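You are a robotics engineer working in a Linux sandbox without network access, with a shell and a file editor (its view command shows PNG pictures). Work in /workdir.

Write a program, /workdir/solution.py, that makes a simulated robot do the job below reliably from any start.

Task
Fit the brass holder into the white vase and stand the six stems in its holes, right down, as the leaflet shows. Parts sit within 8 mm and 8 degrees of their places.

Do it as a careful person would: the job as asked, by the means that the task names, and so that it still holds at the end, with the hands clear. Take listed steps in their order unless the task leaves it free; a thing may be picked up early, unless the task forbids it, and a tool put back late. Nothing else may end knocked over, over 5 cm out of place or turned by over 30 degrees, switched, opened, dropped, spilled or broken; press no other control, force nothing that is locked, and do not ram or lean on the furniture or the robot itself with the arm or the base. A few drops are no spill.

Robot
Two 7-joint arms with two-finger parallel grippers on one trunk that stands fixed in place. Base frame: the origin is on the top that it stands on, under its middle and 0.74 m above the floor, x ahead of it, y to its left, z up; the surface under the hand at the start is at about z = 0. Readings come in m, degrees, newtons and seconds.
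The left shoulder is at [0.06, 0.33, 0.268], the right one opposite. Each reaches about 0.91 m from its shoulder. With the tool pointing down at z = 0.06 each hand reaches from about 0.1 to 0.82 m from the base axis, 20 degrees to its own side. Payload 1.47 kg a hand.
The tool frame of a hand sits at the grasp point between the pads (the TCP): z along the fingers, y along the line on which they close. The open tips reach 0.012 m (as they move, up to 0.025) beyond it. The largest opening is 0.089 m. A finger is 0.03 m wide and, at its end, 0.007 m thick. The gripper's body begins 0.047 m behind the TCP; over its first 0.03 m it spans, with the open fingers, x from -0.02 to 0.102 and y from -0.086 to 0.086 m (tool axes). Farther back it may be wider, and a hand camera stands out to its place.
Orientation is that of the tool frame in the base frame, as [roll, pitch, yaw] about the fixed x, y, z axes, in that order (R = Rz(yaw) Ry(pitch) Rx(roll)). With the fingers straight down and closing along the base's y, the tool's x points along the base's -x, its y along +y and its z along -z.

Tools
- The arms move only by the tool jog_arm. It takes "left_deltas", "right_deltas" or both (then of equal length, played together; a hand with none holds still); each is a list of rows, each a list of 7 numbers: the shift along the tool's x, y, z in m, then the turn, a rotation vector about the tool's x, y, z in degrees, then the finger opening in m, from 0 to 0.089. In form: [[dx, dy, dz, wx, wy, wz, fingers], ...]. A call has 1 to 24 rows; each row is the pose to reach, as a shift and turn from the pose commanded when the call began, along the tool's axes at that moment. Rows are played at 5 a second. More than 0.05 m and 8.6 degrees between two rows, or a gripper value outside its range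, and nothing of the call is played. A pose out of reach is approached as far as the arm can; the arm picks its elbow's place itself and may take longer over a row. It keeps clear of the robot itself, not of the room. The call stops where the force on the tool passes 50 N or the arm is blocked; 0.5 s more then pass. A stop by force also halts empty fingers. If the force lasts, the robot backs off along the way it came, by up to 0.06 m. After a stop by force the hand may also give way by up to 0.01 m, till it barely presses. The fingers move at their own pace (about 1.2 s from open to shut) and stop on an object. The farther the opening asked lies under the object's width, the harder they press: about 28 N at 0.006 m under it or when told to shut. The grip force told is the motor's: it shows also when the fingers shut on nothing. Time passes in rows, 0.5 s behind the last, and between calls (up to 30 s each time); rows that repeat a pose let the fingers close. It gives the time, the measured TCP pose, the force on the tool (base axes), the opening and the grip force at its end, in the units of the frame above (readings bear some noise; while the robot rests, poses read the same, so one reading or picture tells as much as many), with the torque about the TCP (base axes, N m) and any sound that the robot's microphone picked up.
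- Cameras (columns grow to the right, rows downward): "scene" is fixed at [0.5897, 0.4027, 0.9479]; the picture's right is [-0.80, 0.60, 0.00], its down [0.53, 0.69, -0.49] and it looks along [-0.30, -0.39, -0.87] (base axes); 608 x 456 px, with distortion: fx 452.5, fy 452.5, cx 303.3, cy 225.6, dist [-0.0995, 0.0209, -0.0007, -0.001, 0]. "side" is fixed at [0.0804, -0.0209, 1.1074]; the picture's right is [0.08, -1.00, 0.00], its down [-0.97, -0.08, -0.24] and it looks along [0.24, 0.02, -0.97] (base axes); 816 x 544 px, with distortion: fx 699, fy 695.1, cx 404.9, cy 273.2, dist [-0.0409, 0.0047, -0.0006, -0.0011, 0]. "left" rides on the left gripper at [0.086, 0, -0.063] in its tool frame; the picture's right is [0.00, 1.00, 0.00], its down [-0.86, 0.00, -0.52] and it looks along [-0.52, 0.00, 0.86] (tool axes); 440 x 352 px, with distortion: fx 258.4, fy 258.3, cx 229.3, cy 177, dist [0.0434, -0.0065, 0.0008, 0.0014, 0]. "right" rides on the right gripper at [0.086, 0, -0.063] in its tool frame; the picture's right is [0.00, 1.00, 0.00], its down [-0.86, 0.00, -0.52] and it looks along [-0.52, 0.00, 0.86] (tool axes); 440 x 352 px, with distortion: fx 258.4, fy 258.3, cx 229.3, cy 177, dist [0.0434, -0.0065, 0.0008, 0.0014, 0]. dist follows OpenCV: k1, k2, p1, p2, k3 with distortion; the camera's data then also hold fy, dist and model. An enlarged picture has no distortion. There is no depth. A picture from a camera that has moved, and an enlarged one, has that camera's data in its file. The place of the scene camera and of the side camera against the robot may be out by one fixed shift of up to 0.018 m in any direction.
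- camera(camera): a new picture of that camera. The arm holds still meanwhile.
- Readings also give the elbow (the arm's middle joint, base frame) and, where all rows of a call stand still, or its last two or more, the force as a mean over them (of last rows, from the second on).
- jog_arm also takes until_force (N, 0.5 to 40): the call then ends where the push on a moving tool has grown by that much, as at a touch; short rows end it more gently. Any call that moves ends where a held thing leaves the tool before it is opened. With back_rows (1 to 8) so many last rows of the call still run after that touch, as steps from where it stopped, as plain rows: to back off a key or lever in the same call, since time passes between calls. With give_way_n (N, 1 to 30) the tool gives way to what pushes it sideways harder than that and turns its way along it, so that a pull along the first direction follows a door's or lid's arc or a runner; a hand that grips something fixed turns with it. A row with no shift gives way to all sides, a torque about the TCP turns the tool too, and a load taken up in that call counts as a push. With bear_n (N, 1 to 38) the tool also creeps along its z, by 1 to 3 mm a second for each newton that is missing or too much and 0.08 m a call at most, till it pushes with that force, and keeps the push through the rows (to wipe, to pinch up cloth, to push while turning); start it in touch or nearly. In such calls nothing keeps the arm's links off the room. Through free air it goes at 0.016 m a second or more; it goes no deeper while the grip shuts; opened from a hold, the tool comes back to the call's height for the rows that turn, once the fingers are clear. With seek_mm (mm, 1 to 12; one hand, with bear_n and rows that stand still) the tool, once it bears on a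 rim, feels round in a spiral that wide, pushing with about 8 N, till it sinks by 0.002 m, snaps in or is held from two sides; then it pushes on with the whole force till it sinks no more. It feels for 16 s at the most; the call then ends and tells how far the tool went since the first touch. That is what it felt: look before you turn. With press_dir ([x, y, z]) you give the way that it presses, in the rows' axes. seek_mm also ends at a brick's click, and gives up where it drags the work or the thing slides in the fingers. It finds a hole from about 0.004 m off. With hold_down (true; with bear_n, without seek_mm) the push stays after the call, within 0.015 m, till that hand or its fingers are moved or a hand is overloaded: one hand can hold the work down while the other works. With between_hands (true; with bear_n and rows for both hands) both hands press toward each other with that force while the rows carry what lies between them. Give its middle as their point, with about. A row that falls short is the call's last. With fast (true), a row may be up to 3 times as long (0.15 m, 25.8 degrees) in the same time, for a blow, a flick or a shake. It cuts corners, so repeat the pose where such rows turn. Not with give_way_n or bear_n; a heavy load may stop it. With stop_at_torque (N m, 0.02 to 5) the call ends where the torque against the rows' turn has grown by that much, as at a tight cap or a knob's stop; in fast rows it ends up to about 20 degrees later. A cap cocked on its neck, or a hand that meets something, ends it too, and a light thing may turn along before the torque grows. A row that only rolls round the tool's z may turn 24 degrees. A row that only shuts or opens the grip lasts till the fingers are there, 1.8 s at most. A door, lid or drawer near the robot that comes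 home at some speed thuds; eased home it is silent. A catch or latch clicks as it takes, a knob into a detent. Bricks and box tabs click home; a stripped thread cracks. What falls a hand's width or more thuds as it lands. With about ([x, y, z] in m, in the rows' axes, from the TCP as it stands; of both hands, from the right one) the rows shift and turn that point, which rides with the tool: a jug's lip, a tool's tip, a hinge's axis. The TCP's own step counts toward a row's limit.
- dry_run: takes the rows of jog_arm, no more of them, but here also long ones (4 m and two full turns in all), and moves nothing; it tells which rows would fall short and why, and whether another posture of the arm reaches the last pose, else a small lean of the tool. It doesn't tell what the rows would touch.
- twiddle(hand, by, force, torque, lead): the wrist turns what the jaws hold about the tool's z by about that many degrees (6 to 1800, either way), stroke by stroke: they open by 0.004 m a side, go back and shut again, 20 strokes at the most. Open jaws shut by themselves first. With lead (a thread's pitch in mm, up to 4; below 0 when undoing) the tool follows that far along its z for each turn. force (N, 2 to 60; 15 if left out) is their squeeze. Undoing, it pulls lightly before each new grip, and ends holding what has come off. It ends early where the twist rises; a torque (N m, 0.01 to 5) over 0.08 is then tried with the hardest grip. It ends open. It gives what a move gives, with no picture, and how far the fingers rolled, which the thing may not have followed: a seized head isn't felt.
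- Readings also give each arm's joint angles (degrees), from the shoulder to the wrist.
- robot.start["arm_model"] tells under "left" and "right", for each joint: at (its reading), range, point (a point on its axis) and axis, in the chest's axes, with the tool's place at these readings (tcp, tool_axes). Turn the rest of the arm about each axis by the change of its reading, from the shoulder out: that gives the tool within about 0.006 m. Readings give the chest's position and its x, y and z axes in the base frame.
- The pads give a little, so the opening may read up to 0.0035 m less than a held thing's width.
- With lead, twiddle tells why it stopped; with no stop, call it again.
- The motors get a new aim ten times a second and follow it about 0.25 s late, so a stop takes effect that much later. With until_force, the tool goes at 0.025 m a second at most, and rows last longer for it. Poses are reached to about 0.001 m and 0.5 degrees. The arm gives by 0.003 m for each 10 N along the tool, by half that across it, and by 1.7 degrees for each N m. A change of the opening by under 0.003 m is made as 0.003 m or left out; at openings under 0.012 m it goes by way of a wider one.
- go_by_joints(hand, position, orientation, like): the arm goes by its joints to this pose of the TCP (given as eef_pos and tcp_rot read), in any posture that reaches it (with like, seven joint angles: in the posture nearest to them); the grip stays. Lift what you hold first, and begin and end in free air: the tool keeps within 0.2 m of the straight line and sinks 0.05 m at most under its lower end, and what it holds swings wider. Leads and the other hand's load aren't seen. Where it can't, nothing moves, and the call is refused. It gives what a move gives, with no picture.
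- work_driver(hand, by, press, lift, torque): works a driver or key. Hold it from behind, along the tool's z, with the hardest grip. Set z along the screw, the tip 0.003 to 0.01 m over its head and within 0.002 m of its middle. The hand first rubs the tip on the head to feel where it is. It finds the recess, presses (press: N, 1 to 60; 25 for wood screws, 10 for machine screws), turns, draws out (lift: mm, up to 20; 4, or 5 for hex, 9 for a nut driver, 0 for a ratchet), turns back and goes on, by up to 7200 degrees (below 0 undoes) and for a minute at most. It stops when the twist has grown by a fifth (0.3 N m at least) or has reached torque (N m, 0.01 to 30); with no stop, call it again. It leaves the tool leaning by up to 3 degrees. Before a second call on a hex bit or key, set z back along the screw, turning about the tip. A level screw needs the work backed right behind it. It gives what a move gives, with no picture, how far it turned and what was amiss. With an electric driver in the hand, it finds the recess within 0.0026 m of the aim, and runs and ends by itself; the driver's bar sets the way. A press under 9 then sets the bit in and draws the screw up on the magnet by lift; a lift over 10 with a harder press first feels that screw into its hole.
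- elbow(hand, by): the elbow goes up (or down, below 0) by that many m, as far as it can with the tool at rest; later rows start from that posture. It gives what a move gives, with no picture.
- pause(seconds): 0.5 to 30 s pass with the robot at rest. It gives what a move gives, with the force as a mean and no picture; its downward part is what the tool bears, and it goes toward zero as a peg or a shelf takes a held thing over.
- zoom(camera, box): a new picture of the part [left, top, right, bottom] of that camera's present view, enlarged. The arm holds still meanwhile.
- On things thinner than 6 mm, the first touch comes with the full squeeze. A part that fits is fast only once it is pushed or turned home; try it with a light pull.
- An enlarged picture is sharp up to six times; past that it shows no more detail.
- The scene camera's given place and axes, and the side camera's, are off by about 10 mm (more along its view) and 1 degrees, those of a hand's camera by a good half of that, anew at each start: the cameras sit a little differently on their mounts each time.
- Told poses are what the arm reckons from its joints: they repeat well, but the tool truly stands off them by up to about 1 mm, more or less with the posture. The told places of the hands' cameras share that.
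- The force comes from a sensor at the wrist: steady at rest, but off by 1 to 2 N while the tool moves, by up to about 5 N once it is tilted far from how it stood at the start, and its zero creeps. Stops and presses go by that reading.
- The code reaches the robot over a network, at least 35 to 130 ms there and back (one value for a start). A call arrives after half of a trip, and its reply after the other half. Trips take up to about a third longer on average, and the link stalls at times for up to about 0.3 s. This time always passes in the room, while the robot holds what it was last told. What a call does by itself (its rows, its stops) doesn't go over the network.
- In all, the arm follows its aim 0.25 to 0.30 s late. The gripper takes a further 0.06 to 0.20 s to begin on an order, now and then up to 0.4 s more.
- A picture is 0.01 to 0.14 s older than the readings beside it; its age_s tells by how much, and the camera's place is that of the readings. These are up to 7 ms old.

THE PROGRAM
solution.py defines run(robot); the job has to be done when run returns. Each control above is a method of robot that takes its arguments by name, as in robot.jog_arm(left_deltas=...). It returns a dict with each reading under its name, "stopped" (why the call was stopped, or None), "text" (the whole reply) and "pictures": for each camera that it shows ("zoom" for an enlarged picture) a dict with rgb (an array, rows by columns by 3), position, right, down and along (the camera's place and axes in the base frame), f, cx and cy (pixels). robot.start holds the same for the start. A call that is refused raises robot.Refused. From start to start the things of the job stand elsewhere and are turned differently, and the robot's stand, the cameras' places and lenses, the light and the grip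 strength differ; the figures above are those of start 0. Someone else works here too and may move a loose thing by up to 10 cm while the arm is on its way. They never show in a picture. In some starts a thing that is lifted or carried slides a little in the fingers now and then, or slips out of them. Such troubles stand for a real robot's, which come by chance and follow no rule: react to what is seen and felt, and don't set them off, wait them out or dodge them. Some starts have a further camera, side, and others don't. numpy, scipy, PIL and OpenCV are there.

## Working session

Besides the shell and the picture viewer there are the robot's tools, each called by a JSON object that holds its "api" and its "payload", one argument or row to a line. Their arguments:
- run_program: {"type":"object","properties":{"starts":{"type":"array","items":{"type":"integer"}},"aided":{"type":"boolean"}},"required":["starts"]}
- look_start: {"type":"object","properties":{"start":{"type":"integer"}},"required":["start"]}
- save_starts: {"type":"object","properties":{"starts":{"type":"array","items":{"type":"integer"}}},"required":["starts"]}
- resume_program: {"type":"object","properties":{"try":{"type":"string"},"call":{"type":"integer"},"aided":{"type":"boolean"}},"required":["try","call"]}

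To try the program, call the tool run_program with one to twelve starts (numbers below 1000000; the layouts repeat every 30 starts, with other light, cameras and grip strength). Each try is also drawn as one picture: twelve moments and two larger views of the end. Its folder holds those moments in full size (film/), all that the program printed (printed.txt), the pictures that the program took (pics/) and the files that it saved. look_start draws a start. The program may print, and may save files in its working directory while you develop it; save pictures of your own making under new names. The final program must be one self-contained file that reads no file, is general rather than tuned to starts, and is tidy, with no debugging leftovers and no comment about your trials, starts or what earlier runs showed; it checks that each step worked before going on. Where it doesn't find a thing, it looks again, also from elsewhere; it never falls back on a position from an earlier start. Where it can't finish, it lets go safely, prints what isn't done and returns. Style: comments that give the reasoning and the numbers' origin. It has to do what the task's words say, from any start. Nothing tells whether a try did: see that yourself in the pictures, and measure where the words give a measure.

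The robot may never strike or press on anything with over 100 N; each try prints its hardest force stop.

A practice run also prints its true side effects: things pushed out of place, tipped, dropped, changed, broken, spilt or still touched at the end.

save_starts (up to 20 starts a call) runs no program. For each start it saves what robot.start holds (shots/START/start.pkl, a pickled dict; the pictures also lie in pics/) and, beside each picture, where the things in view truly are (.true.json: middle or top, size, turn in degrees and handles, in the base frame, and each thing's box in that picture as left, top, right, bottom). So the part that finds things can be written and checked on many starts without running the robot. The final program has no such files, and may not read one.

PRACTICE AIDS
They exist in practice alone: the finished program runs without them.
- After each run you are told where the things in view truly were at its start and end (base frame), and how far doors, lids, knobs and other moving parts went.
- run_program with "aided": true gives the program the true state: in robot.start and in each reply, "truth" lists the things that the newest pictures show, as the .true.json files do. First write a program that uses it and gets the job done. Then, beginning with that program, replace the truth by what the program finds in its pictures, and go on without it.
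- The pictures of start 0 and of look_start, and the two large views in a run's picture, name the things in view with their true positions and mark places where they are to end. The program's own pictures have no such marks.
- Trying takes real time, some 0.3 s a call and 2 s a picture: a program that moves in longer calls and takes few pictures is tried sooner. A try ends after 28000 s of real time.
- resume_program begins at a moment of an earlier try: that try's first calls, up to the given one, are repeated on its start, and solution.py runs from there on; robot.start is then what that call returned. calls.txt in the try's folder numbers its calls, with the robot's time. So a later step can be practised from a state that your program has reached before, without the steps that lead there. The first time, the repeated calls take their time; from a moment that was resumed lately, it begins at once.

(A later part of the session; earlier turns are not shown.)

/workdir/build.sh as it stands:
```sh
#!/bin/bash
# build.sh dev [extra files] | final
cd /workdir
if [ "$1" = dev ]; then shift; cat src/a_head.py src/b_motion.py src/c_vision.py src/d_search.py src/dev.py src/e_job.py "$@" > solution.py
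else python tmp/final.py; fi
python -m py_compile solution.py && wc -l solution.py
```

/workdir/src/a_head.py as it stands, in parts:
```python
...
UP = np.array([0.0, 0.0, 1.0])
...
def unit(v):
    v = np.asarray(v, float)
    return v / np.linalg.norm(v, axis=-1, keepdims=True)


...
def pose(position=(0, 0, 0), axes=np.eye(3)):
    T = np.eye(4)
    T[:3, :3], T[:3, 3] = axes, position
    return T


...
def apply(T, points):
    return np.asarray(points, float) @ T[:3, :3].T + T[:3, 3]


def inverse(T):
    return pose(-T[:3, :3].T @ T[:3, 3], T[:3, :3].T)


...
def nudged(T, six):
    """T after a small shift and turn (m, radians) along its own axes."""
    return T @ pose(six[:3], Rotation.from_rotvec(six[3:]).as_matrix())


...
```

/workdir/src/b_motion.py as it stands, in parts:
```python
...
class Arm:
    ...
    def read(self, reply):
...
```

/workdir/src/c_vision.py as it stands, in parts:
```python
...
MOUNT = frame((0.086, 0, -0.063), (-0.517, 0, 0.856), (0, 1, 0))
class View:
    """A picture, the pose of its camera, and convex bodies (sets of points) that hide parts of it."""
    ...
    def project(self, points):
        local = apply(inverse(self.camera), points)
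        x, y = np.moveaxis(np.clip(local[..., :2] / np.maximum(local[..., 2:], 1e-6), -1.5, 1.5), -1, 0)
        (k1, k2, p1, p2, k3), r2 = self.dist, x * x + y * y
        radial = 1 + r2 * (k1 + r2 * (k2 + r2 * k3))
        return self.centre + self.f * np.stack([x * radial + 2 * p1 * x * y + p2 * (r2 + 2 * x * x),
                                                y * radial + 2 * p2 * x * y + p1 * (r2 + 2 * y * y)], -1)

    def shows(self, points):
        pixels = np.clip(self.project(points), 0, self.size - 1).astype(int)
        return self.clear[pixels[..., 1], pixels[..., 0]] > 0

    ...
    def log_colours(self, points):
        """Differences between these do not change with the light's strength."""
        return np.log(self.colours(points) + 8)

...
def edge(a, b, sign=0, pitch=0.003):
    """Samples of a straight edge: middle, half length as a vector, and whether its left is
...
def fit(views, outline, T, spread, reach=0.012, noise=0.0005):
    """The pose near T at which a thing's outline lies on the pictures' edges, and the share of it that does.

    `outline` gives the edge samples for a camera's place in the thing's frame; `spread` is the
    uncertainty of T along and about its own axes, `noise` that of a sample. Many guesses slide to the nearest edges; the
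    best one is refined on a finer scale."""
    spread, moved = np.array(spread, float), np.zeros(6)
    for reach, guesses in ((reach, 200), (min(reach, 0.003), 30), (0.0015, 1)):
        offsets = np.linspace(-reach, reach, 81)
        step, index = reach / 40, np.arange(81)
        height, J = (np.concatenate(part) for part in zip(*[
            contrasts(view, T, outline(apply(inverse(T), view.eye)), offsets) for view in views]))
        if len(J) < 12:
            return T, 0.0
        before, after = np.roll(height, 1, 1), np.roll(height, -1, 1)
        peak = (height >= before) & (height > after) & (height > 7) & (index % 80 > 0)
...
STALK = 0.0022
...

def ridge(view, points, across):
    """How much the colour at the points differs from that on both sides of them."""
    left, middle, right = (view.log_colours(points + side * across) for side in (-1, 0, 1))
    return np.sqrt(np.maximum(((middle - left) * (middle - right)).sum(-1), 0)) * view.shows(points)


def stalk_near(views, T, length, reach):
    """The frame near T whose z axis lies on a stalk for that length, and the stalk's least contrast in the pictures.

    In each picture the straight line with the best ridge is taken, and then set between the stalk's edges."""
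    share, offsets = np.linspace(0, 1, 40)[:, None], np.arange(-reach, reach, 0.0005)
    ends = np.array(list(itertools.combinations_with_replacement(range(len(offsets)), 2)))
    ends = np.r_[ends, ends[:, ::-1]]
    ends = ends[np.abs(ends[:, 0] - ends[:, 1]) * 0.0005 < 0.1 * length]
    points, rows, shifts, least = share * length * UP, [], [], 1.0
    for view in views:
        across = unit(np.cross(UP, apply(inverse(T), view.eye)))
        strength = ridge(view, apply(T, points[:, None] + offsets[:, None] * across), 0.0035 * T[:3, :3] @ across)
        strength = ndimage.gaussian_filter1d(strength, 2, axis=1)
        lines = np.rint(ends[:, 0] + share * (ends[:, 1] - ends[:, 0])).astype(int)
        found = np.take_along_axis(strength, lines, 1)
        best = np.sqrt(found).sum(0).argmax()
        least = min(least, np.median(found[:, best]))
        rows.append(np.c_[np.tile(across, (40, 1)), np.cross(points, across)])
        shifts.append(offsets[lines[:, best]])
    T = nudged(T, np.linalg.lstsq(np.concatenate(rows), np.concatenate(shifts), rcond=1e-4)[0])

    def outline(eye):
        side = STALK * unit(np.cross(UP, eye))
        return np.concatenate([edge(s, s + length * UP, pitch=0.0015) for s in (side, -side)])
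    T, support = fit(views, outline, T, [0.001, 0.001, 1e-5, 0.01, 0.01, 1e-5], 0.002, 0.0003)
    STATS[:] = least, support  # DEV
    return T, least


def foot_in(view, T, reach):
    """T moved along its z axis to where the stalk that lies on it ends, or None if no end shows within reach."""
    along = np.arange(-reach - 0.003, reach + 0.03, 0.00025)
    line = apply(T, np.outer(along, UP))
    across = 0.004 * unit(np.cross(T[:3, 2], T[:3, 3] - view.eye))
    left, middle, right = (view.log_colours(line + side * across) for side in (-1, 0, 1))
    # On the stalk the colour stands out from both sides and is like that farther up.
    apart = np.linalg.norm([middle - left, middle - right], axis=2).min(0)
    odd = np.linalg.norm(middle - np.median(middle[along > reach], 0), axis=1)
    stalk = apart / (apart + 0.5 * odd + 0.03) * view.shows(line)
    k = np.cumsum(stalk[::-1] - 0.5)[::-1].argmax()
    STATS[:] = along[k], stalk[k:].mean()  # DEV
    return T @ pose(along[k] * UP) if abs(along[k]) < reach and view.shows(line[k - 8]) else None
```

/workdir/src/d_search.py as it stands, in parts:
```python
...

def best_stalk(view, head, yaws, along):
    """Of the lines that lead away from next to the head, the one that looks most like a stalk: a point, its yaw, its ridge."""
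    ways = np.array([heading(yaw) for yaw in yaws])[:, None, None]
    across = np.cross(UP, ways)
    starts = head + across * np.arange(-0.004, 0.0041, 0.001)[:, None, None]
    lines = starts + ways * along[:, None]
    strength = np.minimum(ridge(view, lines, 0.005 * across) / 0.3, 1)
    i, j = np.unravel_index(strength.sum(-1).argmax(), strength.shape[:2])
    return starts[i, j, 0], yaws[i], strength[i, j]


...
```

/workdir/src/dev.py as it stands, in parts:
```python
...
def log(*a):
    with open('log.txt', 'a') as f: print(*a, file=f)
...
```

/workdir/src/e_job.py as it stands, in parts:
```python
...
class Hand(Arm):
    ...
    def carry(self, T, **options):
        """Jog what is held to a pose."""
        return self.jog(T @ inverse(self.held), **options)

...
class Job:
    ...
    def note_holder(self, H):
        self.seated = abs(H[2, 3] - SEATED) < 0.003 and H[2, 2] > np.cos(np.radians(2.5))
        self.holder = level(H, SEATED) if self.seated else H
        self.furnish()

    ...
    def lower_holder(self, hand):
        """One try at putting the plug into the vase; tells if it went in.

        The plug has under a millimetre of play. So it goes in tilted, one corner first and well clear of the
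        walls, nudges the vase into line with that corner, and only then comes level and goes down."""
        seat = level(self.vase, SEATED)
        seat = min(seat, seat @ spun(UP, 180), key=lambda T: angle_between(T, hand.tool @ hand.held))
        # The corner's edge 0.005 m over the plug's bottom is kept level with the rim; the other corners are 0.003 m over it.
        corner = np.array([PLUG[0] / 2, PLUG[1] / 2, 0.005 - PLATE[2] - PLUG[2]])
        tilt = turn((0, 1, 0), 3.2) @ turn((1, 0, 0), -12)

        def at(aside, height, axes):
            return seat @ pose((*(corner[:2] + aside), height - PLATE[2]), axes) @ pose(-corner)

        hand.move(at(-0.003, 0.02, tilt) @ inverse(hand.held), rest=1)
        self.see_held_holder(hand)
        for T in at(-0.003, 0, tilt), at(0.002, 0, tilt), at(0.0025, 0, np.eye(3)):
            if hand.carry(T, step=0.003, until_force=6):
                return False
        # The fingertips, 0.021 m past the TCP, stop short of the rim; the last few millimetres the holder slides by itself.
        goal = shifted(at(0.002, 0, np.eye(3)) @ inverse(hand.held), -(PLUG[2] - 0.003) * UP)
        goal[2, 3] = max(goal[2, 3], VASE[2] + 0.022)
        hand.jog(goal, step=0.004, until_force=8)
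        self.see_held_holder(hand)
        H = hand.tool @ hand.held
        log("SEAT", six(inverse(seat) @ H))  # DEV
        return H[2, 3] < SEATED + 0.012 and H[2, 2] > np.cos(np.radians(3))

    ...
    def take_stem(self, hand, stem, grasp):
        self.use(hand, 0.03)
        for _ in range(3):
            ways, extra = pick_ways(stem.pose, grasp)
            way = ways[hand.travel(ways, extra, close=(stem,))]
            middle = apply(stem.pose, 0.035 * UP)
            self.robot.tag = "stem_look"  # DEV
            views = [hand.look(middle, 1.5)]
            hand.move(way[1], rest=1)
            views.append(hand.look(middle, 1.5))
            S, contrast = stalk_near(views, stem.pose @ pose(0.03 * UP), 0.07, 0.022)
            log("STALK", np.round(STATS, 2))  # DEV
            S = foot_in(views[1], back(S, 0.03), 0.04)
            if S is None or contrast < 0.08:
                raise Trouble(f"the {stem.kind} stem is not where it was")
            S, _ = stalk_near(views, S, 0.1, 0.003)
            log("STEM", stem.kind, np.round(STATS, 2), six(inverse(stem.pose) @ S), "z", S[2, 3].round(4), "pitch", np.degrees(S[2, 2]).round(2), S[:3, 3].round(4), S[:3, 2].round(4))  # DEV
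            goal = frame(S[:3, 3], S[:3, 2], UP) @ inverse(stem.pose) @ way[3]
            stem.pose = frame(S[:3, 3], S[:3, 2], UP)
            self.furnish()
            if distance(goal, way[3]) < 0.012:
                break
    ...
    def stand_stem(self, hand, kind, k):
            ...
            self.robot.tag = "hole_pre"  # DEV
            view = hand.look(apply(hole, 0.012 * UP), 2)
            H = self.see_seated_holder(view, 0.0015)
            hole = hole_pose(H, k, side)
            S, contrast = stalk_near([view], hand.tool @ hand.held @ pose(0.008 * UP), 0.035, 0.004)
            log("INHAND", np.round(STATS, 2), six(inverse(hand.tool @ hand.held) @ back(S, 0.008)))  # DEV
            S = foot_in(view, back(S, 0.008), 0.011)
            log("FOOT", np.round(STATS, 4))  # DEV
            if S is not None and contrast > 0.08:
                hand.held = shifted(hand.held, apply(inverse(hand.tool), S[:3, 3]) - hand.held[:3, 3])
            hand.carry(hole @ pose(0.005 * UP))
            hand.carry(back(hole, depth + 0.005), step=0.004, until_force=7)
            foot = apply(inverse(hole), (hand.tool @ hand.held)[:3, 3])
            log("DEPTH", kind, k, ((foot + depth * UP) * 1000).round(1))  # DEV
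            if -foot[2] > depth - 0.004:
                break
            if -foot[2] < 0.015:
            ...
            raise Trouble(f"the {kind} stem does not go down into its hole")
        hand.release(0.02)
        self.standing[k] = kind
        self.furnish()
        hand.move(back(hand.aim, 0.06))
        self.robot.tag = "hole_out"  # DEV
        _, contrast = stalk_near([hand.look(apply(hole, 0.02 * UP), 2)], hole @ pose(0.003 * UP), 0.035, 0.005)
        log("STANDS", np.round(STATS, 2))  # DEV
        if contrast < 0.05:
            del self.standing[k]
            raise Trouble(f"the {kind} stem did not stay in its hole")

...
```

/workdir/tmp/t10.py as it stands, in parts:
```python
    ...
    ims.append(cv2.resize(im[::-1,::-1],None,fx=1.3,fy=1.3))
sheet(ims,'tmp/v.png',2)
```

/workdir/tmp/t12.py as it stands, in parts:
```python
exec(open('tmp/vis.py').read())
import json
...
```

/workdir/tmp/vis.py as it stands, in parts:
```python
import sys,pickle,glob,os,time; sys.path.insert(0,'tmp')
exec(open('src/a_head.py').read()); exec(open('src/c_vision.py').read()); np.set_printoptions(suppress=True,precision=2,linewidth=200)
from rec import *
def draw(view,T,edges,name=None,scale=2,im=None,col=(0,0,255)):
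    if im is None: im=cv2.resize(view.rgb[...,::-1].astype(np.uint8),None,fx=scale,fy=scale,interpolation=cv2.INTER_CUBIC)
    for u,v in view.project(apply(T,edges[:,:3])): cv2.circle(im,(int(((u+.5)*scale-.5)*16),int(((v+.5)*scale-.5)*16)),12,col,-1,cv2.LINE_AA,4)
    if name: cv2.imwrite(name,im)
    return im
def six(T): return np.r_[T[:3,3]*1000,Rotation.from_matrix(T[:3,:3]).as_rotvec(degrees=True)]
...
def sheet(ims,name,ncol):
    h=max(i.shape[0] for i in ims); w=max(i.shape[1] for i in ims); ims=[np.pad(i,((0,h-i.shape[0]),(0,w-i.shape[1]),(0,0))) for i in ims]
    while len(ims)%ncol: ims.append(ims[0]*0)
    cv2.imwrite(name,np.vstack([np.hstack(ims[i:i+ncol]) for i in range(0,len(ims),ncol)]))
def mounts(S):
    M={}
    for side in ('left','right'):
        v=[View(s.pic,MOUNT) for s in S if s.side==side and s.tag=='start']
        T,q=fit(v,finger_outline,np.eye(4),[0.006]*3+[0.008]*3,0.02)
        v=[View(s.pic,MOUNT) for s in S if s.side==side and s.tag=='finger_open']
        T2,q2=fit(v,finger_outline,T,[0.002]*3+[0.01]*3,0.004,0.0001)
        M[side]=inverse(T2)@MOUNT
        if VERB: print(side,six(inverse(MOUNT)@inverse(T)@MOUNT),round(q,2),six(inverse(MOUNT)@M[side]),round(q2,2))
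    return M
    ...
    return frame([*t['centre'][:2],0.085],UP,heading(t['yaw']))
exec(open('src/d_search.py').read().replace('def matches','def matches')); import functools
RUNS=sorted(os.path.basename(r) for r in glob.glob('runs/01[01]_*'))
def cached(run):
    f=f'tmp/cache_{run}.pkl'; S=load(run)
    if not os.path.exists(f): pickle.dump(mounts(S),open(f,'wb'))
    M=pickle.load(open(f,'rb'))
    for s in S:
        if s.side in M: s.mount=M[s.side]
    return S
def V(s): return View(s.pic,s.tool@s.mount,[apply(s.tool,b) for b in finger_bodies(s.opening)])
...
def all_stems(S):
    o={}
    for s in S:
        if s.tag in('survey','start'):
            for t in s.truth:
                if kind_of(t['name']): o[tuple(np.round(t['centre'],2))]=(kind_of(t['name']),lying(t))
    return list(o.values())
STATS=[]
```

```bash
cd /workdir; grep -v "swing t\|travel choice" runs/014_start76/log.txt | sed -n 1,62p | cut -c1-230; for r in runs/014_*; do grep -E "^(STEM|DEPTH|STANDS|INHAND|FOOT|PLAN|TROUBLE)" $r/log.txt | cut -c1-150 | sort -s -k1,1; done
```

```text
MOUNT left 0.9901960784313726 [ 0.6  3.3 -5.2  0.3  0.1  0.6]
MOUNT right 1.0 [ 2.5 -2.9 -5.  -0.1 -0.1  0.2]
SURVEY [ 336.  -577.5   52.4    3.4   -3.1   45.9] [360.3 -98.3  85.    0.    0.  178.6] [('flower', array([204., 246.,  36.])), ('flower', array([237.4,  41.3,  36. ])), ('long', array([215.3, 185.1,  36. ])), ('short', array([22
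right jog t 26.2 [ 0.3608 -0.5655  0.3212] err [ 0.3  0.  -0.4] f [0.0, 0.5, 0.1] m [-0.06, -0.01, 0.03] op 0.068 None
right jog t 29.8 [ 0.3332 -0.5856  0.1654] err [0.2 0.2 0.4] f [-0.1, 0.0, 0.1] m [0.03, -0.01, 0.0] op 0.068 None
HFIT 0.8785871964679912 [ 0.9 -1.8  1.   3.5 -0.9  0. ]
right jog t 31.3 [ 0.3375 -0.584   0.0953] err [-0.7 -0.3 -0.7] f [0.2, 0.1, 0.1] m [-0.02, 0.03, 0.01] op 0.068 None
right jog t 33.6 [ 0.3379 -0.5788  0.0563] err [-0.  -0.2 -0. ] f [-0.1, 0.3, 0.5] m [-0.03, -0.02, 0.0] op 0.068 None
right jog t 35.5 [ 0.3379 -0.5789  0.0563] err [-0.  -0.3 -0. ] f [-0.1, 0.0, 0.4] m [0.0, -0.02, -0.01] op 0.052 None
right jog t 37.0 [ 0.3372 -0.5781  0.1566] err [-0.7  0.5  0.3] f [0.2, 0.2, -1.5] m [-0.03, 0.02, 0.0] op 0.052 None
HELD 0.99 [-0.5 -0.2 -1.  -0.1  0.2 -0. ]
HELD 0.97 [ 0.2 -0.   0.1  0.6 -0.  -0. ]
right jog t 41.7 [0.3469 0.0023 0.192 ] err [-0.8  0.3  0. ] f [0.0, -0.1, -1.2] m [0.04, 0.0, 0.0] op 0.052 None
HELD 0.95 [ 0.  -0.  -4.7 -0.4 -0.1  0. ]
VFIT 1.0 [-1.2 -0.7 -0.5  0.1 -0.1 -0.3]
right jog t 43.4 [ 0.3596 -0.0988  0.1523] err [-0.7 -0.5  0.3] f [-0.5, 0.0, -1.5] m [-0.01, -0.06, -0.01] op 0.052 None
right jog t 44.6 [ 0.3607 -0.1057  0.1617] err [-0.5 -0.4  0.2] f [0.0, 0.3, -1.3] m [-0.04, 0.0, -0.01] op 0.052 None
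HELD 0.99 [ 0.1  0.   0.   0.1  0.  -0. ]
right jog t 47.0 [ 0.3614 -0.1051  0.1411] err [ 0.1  0.2 -0.3] f [0.1, 0.1, -1.4] m [-0.01, 0.02, 0.0] op 0.052 None
right jog t 48.3 [ 0.3574 -0.1094  0.1425] err [1.2 0.8 1.1] f [2.5, 2.5, -1.8] m [0.13, -0.18, -0.16] op 0.052 None
right jog t 50.0 [ 0.3604 -0.0995  0.1362] err [1.4 0.5 1.6] f [2.8, 2.4, -0.8] m [0.17, -0.21, 0.0] op 0.052 None
right jog t 52.0 [ 0.3606 -0.098   0.1084] err [1.1 1.5 1.4] f [2.7, 3.0, 0.1] m [0.1, -0.02, -0.02] op 0.052 None
HELD 0.99 [-0.1 -0.  -0.1 -0.1 -0.   0. ]
SEAT [ 0.9  0.4  0.7 -0.2  0.1  0.1]
right jog t 54.2 [ 0.3606 -0.0978  0.1081] err [1.1 1.7 1.1] f [-0.1, 0.0, 0.4] m [0.01, -0.01, -0.01] op 0.0724 None
right jog t 55.7 [ 0.3597 -0.1001  0.2075] err [ 0.2 -0.6  0.5] f [-0.1, 0.0, 0.0] m [0.02, 0.0, 0.0] op 0.0724 None
SEATED 0.92 [360.2 -98.2  98.6  -0.2   1.3 178.3]
PLAN long [(np.float64(8.3), 'left', 2, 40), (np.float64(8.7), 'right', 3, 40)]
right jog t 58.3 [ 0.3598 -0.1001  0.207 ] err [ 0.3 -0.6 -0. ] f [-0.2, -0.1, 0.0] m [0.03, -0.02, 0.0] op 0.0296 None
right jog t 63.6 [ 0.3488 -0.2879  0.125 ] err [-0.2  0.3 -0.2] f [0.1, -0.7, 0.4] m [0.1, -0.03, -0.07] op 0.0296 None
STALK [0.31 0.91]
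STEM long [0.31 0.91] [-0.5 -1.8  1.3 -0.8 -0.3 -0. ] z 0.0355 pitch -0.25 [ 0.2194 -0.337   0.0355] [ 0.9946  0.104  -0.0044]
right jog t 65.0 [ 0.3141 -0.3264  0.0938] err [-0.5  0.7 -0.5] f [0.1, -0.1, 0.4] m [0.04, -0.03, -0.01] op 0.0296 None
right jog t 65.9 [ 0.3141 -0.3275  0.0685] err [-0.5 -0.4 -0.8] f [-0.2, -0.4, 0.3] m [0.06, -0.05, -0.03] op 0.0296 None
right jog t 67.9 [ 0.3144 -0.3274  0.0444] err [-0.2 -0.3  0.1] f [0.0, -0.4, 0.4] m [0.08, -0.03, -0.03] op 0.0296 None
right jog t 69.5 [ 0.3143 -0.3273  0.0445] err [-0.3 -0.2  0.2] f [-0.2, 0.3, 0.6] m [0.06, -0.03, 0.02] op 0.0044 None
right jog t 71.0 [ 0.3141 -0.3275  0.1343] err [-0.5 -0.4  0. ] f [0.2, -0.2, 0.1] m [0.04, 0.0, -0.03] op 0.0044 None
SIDE -90
HOLE 0.93 [-0.7 -0.4 -0.3  0.1 -0.1 -0.2]
right jog t 76.7 [ 0.3361 -0.0879  0.205 ] err [-0.2 -0.4 -0.4] f [0.0, -0.2, -0.1] m [0.05, -0.01, 0.02] op 0.0044 None
HOLE 1.0 [-0.  -0.2  0.2 -0.  -0.   0.1]
INHAND [1. 1.] [-0.3  0.  -0.   0.  -0.  -0. ]
FOOT [0.     0.9536]
right jog t 77.7 [ 0.3373 -0.0877  0.1988] err [ 0.3 -0.5 -0.1] f [-0.1, -0.4, 0.0] m [0.08, -0.02, 0.02] op 0.0044 None
right jog t 81.2 [ 0.3423 -0.0875  0.1538] err [-0.2 -0.2  3.8] f [-0.4, -0.7, 1.2] m [0.07, -0.01, 0.01] op 0.0044 stopped in row 13 (right hand): the force on the tool changed by as much as was asked; the commanded pose now lies
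DEPTH long 3 [-0.3 -0.4 -1.2]
right jog t 82.5 [ 0.3423 -0.0875  0.1537] err [ 0.   0.  -0.1] f [-0.1, -0.4, 0.1] m [0.07, -0.01, 0.01] op 0.02 None
right jog t 83.8 [ 0.3387 -0.0417  0.1919] err [-0.6 -0.3 -0.2] f [-0.2, -0.5, 0.2] m [0.08, -0.03, 0.03] op 0.02 None
STANDS [1. 1.]
PLAN long [(np.float64(8.3), 'left', 2, 40)]
left jog t 93.0 [0.3062 0.5752 0.3562] err [-0.  -0.3 -0.1] f [-0.3, 0.1, -0.1] m [0.0, -0.04, 0.01] op 0.03 None
left jog t 96.6 [0.3546 0.1723 0.1253] err [-0.3 -0.1  0.1] f [0.1, 0.2, 0.0] m [-0.01, 0.01, 0.02] op 0.03 None
STALK [0.35 0.78]
STEM long [0.33 0.81] [ 2.  -0.3  0.5 -0.8 -3.6 -0.1] z 0.038 pitch -3.58 [0.2158 0.1855 0.038 ] [ 0.9873  0.1463 -0.0625]
left jog t 98.0 [0.3107 0.1998 0.0906] err [-0.1  0.2 -0.6] f [0.2, -0.1, 0.1] m [0.02, 0.0, 0.0] op 0.03 None
left jog t 98.9 [0.3105 0.2    0.0663] err [-0.3  0.4  0.1] f [-0.3, 0.1, -0.4] m [0.0, 0.02, 0.03] op 0.03 None
left jog t 100.7 [0.3104 0.1993 0.0411] err [-0.4 -0.3 -0.1] f [-0.1, 0.0, 0.0] m [0.01, 0.0, 0.0] op 0.03 None
left jog t 102.4 [0.3103 0.1997 0.0412] err [-0.5  0.1 -0. ] f [-0.6, 2.0, 0.6] m [0.01, 0.0, 0.1] op 0.004 None
left jog t 103.8 [0.3105 0.1991 0.1312] err [-0.3 -0.5 -0. ] f [0.0, 0.0, -0.3] m [0.0, 0.03, 0.0] op 0.0044 None
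SIDE 75
HOLE 0.95 [ 0.1 -0.3 -0.4 -0.   0.1  0.1]
left jog t 114.5 [ 0.3879 -0.0896  0.205 ] err [-0.6 -0.2  0.1] f [-0.3, 0.1, 0.1] m [0.01, -0.01, 0.06] op 0.0044 None
DEPTH long 3 [-0.3 -0.4 -1.2]
DEPTH long 2 [-0.6 -0.1  0.5]
DEPTH flower 1 [-0.2 -0.3  0.1]
DEPTH flower 4 [-0.6 -0.1 -0.8]
DEPTH short 0 [ 0.4 -0.1 -0. ]
DEPTH short 5 [ 0.3 -0.3 -0.7]
FOOT [0.     0.9536]
FOOT [-0.0002  0.9438]
FOOT [-0.0005  0.8795]
FOOT [-0.0002  0.9352]
FOOT [-0.0005  0.9264]
FOOT [0.0015 0.9274]
INHAND [1. 1.] [-0.3  0.  -0.   0.  -0.  -0. ]
INHAND [1. 1.] [-0.2 -0.  -0.  -0.1 -0.   0. ]
INHAND [0.98 1.  ] [-0.2  0.3 -0.   0.6 -0.  -0. ]
INHAND [1.   0.98] [ 0.1  0.  -0.   0.2  0.   0. ]
INHAND [1. 1.] [-0.3  0.2 -0.   0.1 -0.  -0. ]
INHAND [1. 1.] [-0.5  0.  -0.  -0.  -0.1 -0. ]
PLAN long [(np.float64(8.3), 'left', 2, 40), (np.float64(8.7), 'right', 3, 40)]
PLAN long [(np.float64(8.3), 'left', 2, 40)]
PLAN flower [(np.float64(7.3), 'left', 1, 40), (np.float64(8.6), 'left', 4, 40)]
PLAN flower [(np.float64(9.1), 'left', 4, 40)]
PLAN short [(np.float64(7.7), 'left', 0, 40), (np.float64(9.1), 'right', 5, 40)]
PLAN short [(np.float64(9.8), 'right', 5, 40)]
STANDS [1. 1.]
STANDS [1. 1.]
STANDS [0.99 1.  ]
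STANDS [1.   0.98]
STANDS [1. 1.]
STANDS [1. 1.]
STEM long [0.31 0.91] [-0.5 -1.8  1.3 -0.8 -0.3 -0. ] z 0.0355 pitch -0.25 [ 0.2194 -0.337   0.0355] [ 0.9946  0.104  -0.0044]
STEM long [0.33 0.81] [ 2.  -0.3  0.5 -0.8 -3.6 -0.1] z 0.038 pitch -3.58 [0.2158 0.1855 0.038 ] [ 0.9873  0.1463 -0.0625]
STEM flower [0.68 0.73] [ 0.7 -0.4 -0.1  0.7 -1.   0. ] z 0.0367 pitch -1.0 [0.2373 0.0417 0.0367] [ 0.9878  0.155  -0.0174]
STEM flower [0.63 0.83] [-0.5 -3.2  0.2 -0.4 -0.2 -0. ] z 0.0355 pitch -0.23 [0.2037 0.2492 0.0355] [ 0.9881  0.1539 -0.0041]
STEM short [0.36 0.93] [ 1.7  1.6  0.4  0.6 -1.6 -0. ] z 0.0377 pitch -1.64 [0.2281 0.1062 0.0377] [ 0.9871  0.1575 -0.0286]
STEM short [0.32 0.9 ] [ 0.9  1.4  1.2 -0.5 -0.1  0. ] z 0.0369 pitch -0.14 [ 0.228  -0.4218  0.0369] [ 0.9945  0.1049 -0.0024]
DEPTH long 3 [ 0.6  0.1 34.4]
DEPTH long 3 [-0.6  0.5 -1.3]
DEPTH long 2 [-0.  -0.1 -0.9]
DEPTH flower 1 [-0.2 -0.4  0.2]
DEPTH flower 4 [-0.1  0.4 -0.5]
DEPTH short 0 [ 0.1 -0.2 -1.1]
DEPTH short 5 [-0.8 -0.6 40.9]
DEPTH short 5 [-0.2  0.9  1.7]
FOOT [-0.0045  0.9564]
FOOT [-0.0002  0.9623]
FOOT [-0.0007  0.9547]
FOOT [0.     0.9439]
FOOT [0.0003 0.9519]
FOOT [-0.0012  0.9378]
FOOT [-0.0027  0.9378]
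FOOT [-0.0002  0.942 ]
INHAND [1. 1.] [ 0.5  0.4 -0.   0.   0.   0. ]
INHAND [1. 1.] [-0.3  0.  -0.   0.  -0.  -0. ]
INHAND [1. 1.] [-0.6  0.1 -0.  -0.  -0.1 -0. ]
INHAND [1. 1.] [-0.4  0.1 -0.   0.  -0.  -0. ]
INHAND [1. 1.] [-0.3  0.6  0.   0.3 -0.1 -0. ]
INHAND [1. 1.] [-0.5  0.1 -0.   0.  -0.1  0. ]
INHAND [1.   0.98] [ 0.1  0.4 -0.  -0.  -0.  -0. ]
INHAND [1. 1.] [-0.4 -0.  -0.  -0.  -0.   0. ]
PLAN long [(np.float64(7.8), 'left', 2, 40), (np.float64(8.5), 'right', 3, 40)]
PLAN long [(np.float64(7.7), 'left', 2, 40)]
PLAN flower [(np.float64(7.4), 'left', 1, 40), (np.float64(7.0), 'right', 4, 40)]
PLAN flower [(np.float64(7.0), 'right', 4, 40)]
PLAN short [(np.float64(7.0), 'right', 0, 40), (np.float64(9.2), 'right', 5, 40)]
PLAN short [(np.float64(8.9), 'right', 5, 40)]
STANDS [1.   0.98]
STANDS [1. 1.]
STANDS [1. 1.]
STANDS [1. 1.]
STANDS [1. 1.]
STANDS [1. 1.]
STEM long [0.29 0.82] [-6.7 -0.6  1.1  0.1 -0.3 -0. ] z 0.0293 pitch -0.27 [ 0.2298 -0.3349  0.0293] [ 0.9873 -0.159  -0.0047]
STEM long [0.26 0.93] [ 0.   0.2 -0.8 -0.4  0.1 -0. ] z 0.036 pitch 0.11 [0.1761 0.1428 0.036 ] [0.9905 0.1372 0.0019]
STEM flower [0.7  0.89] [ 0.1 -1.5 -0.   0.5 -0.5 -0. ] z 0.0361 pitch -0.47 [0.1669 0.2072 0.0361] [ 0.9907  0.1355 -0.0082]
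STEM flower [0.66 0.72] [-0.7  0.1  0.8 -0.2 -0.6 -0. ] z 0.0353 pitch -0.64 [ 0.1958 -0.0018  0.0353] [ 0.9906  0.1362 -0.0111]
STEM short [0.3  0.88] [-0.7  3.1  0.6  2.   0.1  0. ] z 0.0353 pitch 0.08 [0.1881 0.0628 0.0353] [0.9902 0.1396 0.0015]
STEM short [0.28 0.69] [-4.6 -0.1 -3.6 -1.8 -0.4 -0. ] z 0.0314 pitch -0.38 [ 0.2153 -0.4207  0.0314] [ 0.9875 -0.1575 -0.0066]
```

```bash
cd /workdir; export OMP_NUM_THREADS=1 OPENBLAS_NUM_THREADS=1
python - <<'E'
s=open('tmp/vis.py').read()
s=s.replace('''v=[View(s.pic,MOUNT) for s in S if s.side==side and s.tag=='finger_open']''','''v=[View(s.pic,MOUNT) for s in S if s.side==side and s.tag=='finger_open' and 'zoom' in s.file][:2]''')
open('tmp/vis.py','w').write(s)
E
cat > tmp/t13.py <<'E'
exec(open('tmp/vis.py').read())
ims=[]
for run,ks in (('014_start79',(0,5)),('014_start76',(1,))):
    S=cached(run); T=all_stems(S); L=[s for s in S if s.tag=='stem_look']
    for k in ks:
        a,b=L[2*k:2*k+2]
        kind,U=min(T,key=lambda t:np.linalg.norm(apply(t[1],(0,0,0.13))[:2]-(a.tool[:2,3]+b.tool[:2,3])/2))
        vs=[V(a),V(b)]
        P,q=stalk_near(vs,U@pose(0.03*UP),0.07,0.022); P=foot_in(vs[1],P@pose(-0.03*UP),0.04); P,_=stalk_near(vs,P,0.1,0.003)
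        print(six(inverse(U)@P))
        for v in vs:
            side=STALK*unit(np.cross(UP,apply(inverse(P),v.eye))); E=np.concatenate([edge(s,s+0.1*UP,pitch=0.01) for s in (side,-side)])
            im=draw(v,P,E,scale=3); u=int(v.project(apply(P,(0,0,0.05)))[0]*3); ims.append(np.pad(im,((0,0),(160,160),(0,0)))[:,u:u+320])
sheet(ims,'tmp/v.png',6)
E
python tmp/t13.py
```

```text
[-1.58  0.47 -0.66 -0.48 -2.43 -0.02]
[-0.8  -0.01 -0.13  0.06 -0.06 -0.03]
[ 1.89 -0.39  1.01 -0.56 -3.47 -0.05]
```

View /workdir/tmp/v.png

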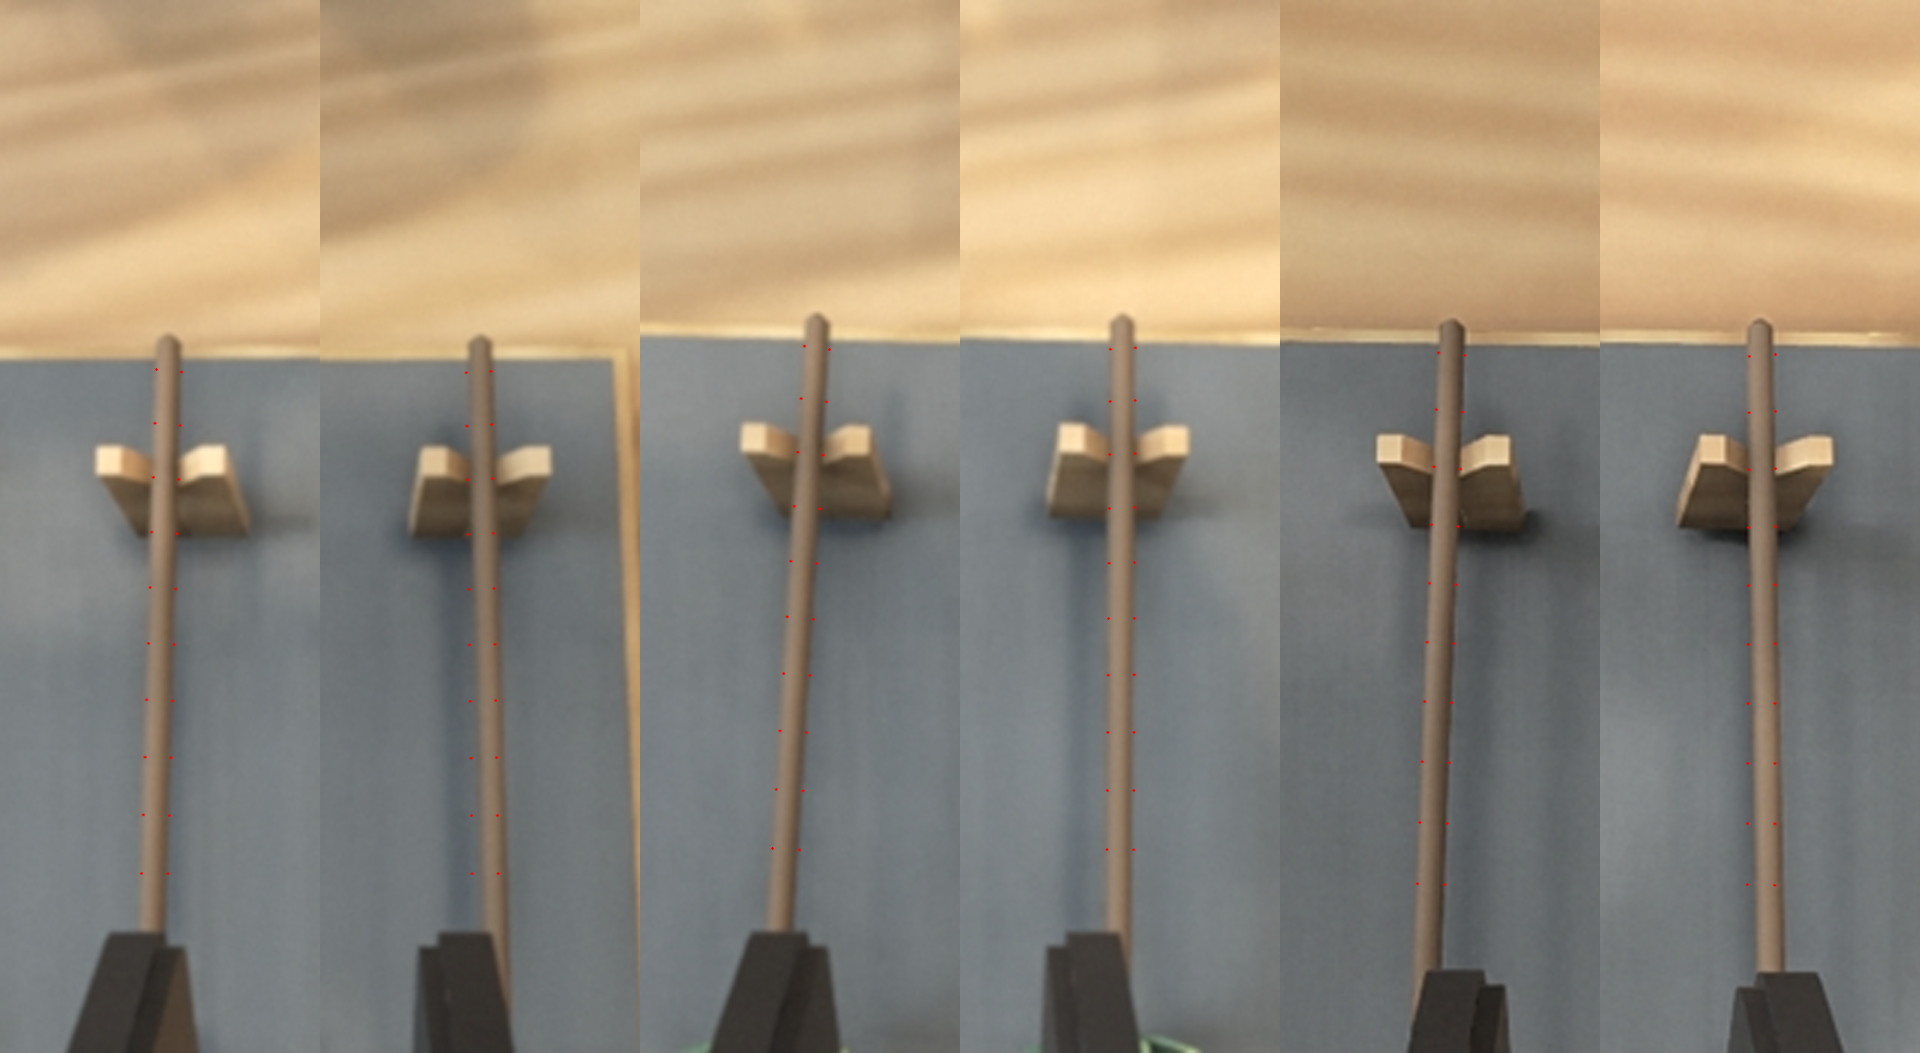

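```bash
cd /workdir; export OMP_NUM_THREADS=1 OPENBLAS_NUM_THREADS=1
python - <<'E'
c=open('src/c_vision.py').read()
i=c.index("def ridge(view"); j=c.index("def stalk_near"); k=c.index("def foot_in")
ridge=c[i:j]
c=c[:i]+'''def stalk_near(views, T, length, reach):
    """The frame near T whose z axis lies on a stalk for that length, and the stalk's least contrast in the pictures.

    Each picture gives the straight band of a stalk's width that differs most from both its sides.
    Tint counts for more than brightness, which shadows and the stalk's own shading change."""
    share, offsets = np.linspace(0, 1, 40)[:, None], np.linspace(-reach, reach, 61)
    ends = np.array([(a, b) for a in range(61) for b in range(61) if abs(offsets[a] - offsets[b]) < 0.1 * length])
    lines = np.rint(ends[:, 0] + share * (ends[:, 1] - ends[:, 0])).astype(int)
    bands = offsets[:, None] + STALK * np.linspace(-1.5, 1.5, 16)
    points, rows, shifts, least = share * length * UP, [], [], 1.0
    for view in views:
        across = unit(np.cross(UP, apply(inverse(T), view.eye)))
        grid = apply(T, points[:, None, None] + bands[..., None] * across)
        colours = view.log_colours(grid)
        colours -= WB * colours.mean(-1, keepdims=True)
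        left, middle, right = (part.mean(2) for part in np.split(colours, (3, 13), 2))
        contrast = np.sqrt(np.maximum(((middle - left) * (middle - right)).sum(-1), 0)) * view.shows(grid).all(-1)
        contrast = np.take_along_axis(contrast, lines, 1)
        best = np.sqrt(contrast).sum(0).argmax()
        least = min(least, np.median(contrast[:, best]))
        rows.append(np.c_[np.tile(across, (40, 1)), np.cross(points, across)])
        shifts.append(offsets[lines[:, best]])
    STATS[:] = least,  # DEV
    return nudged(T, np.linalg.lstsq(np.concatenate(rows), np.concatenate(shifts), rcond=1e-4)[0]), least


WB = 0.7
'''+c[k:]
c=c.replace("(min(reach, 0.003), 30)","(0.003, 30)")
open('src/c_vision.py','w').write(c)
s=open('src/d_search.py').read()
s=s.replace("def best_stalk(",ridge+"def best_stalk(")
open('src/d_search.py','w').write(s)
E
cat > tmp/t13.py <<'E'
exec(open('tmp/vis.py').read())
runs=[os.path.basename(r) for g in sys.argv[1:] for r in sorted(glob.glob('runs/'+g))]
D=[]
for run in runs:
    S=cached(run); T=all_stems(S); L=[s for s in S if s.tag=='stem_look']
    for a,b in zip(L[::2],L[1::2]):
        kind,U=min(T,key=lambda t:np.linalg.norm(apply(t[1],(0,0,0.13))[:2]-(a.tool[:2,3]+b.tool[:2,3])/2))
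        D.append((run,b.file[-12:],kind,U,[V(a),V(b)]))
for WB in (0.5,0.7,0.85,1.0):
    rng=np.random.default_rng(0); A=[]
    for run,f,kind,U,vs in D:
        G=nudged(U,rng.normal(0,1,6)*[0.003,0.004,0.005,0.012,0,0])
        P,q=stalk_near(vs,G@pose(0.03*UP),0.07,0.022); P=foot_in(vs[1],P@pose(-0.03*UP),0.04)
        if P is None: print('none',run,f); continue
        P,q2=stalk_near(vs,P,0.1,0.003); e=six(inverse(U)@P); A.append(np.r_[e[:5],q,q2])
        if abs(e[0])>2 or abs(e[4])>1.5: print('  ',run,f,kind,e)
    A=np.array(A); print(WB,len(A),A.mean(0),A.std(0),A.min(0),A.max(0),sep='\n   ')
E
python tmp/t13.py '014_*'
```

```text
0.5
   12
   [-0.04  0.19 -1.04  0.01 -0.53  0.25  0.25]
   [0.77 0.42 1.74 0.12 0.38 0.07 0.07]
   [-1.3  -0.62 -3.99 -0.22 -1.17  0.18  0.18]
   [ 1.11  0.66  1.38  0.2  -0.07  0.37  0.37]
0.7
   12
   [ 0.03  0.14 -1.04 -0.   -0.42  0.22  0.22]
   [0.62 0.4  1.12 0.1  0.43 0.04 0.04]
   [-1.17 -0.58 -3.1  -0.17 -1.17  0.18  0.18]
   [1.05 0.6  0.95 0.19 0.29 0.28 0.28]
0.85
   12
   [ 0.04  0.09 -0.88 -0.01 -0.37  0.2   0.2 ]
   [0.52 0.36 1.14 0.07 0.45 0.02 0.02]
   [-0.64 -0.56 -3.11 -0.13 -1.32  0.18  0.18]
   [1.   0.56 0.96 0.08 0.58 0.24 0.25]
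1.0
   12
   [-0.11  0.05 -1.16 -0.01 -0.29  0.19  0.19]
   [0.6  0.37 1.18 0.07 0.26 0.01 0.01]
   [-0.96 -0.6  -3.11 -0.14 -0.71  0.18  0.17]
   [0.81 0.49 0.92 0.08 0.13 0.22 0.22]
```

```bash
cd /workdir; export OMP_NUM_THREADS=1 OPENBLAS_NUM_THREADS=1
python - <<'E'
c=open('src/c_vision.py').read()
c=c.replace("WB = 0.7\n","").replace("WB *","0.8 *")
open('src/c_vision.py','w').write(c)
j=open('src/e_job.py').read()
j=j.replace("contrast < 0.08:","contrast < 0.06:").replace("contrast > 0.08:","contrast > 0.06:").replace("contrast < 0.05:","contrast < 0.06:")
j=j.replace("H[2, 2] > np.cos(np.radians(2.5))","H[2, 2] > np.cos(np.radians(4))")
j=j.replace('''        for T in at(-0.003, 0, tilt), at(0.002, 0, tilt), at(0.0025, 0, np.eye(3)):
            if hand.carry(T, step=0.003, until_force=6):
''','''        for T, force in (at(-0.003, 0, tilt), 4), (at(0.002, 0, tilt), 12), (at(0.0025, 0, np.eye(3)), 12):
            if hand.carry(T, step=0.003, until_force=force):
''')
open('src/e_job.py','w').write(j)
E
./build.sh dev
cat > tmp/sum.py <<'E'
import sys,glob,re,numpy as np
np.set_printoptions(suppress=True,precision=2,linewidth=200)
S={}
def nums(l): return [float(x) for x in re.findall(r'-?\d+\.?\d*(?:e-?\d+)?',l)]
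for r in sorted(r for g in sys.argv[1:] for r in glob.glob('runs/'+g)):
    L=open(r+'/log.txt').read().splitlines(); out=[]
    for l in L:
        t=l.split()[0] if l.strip() else ''
        n=nums(l)
        if t=='TROUBLE': out.append(l[:150])
        if t=='DEPTH':
            if abs(n[-1])>2.5: out.append(l)
            else: S.setdefault('DEPTH',[]).append(n[-3:])
        if t in('HELD',) and (n[0]<0.8 or max(map(abs,n[1:]))>2): out.append(l)
        if t in('HFIT','VFIT','HOLE','SEAT','INHAND','STANDS','STALK','FOOT'): S.setdefault(t,[]).append(n)
        if t=='SEATED': S.setdefault(t,[]).append([n[0],n[3]])
        if t=='STEM': S.setdefault(t,[]).append(n[:1]+n[1:4]+[n[7]*1000,n[8]])
        if 'REFUSED' in l: out.append('REFUSED')
        if ' jog t' in l and 'stopped' in l and 'changed by as much' not in l: out.append(l[l.index('stopped'):][:100])
        if ' swing t' in l and 'stopped' in l: out.append('swing '+l[l.index('stopped'):][:100])
    print(r[5:],'surveys',sum(l.startswith('SURVEY') for l in L),'|',' ; '.join(out)[:900])
for t,v in S.items():
    v=np.array([x for x in v if len(x)==len(v[0])]); print(t,len(v),'min',v.min(0),'max',v.max(0),'sd',v.std(0))
E
```

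```text
1342 solution.py
```

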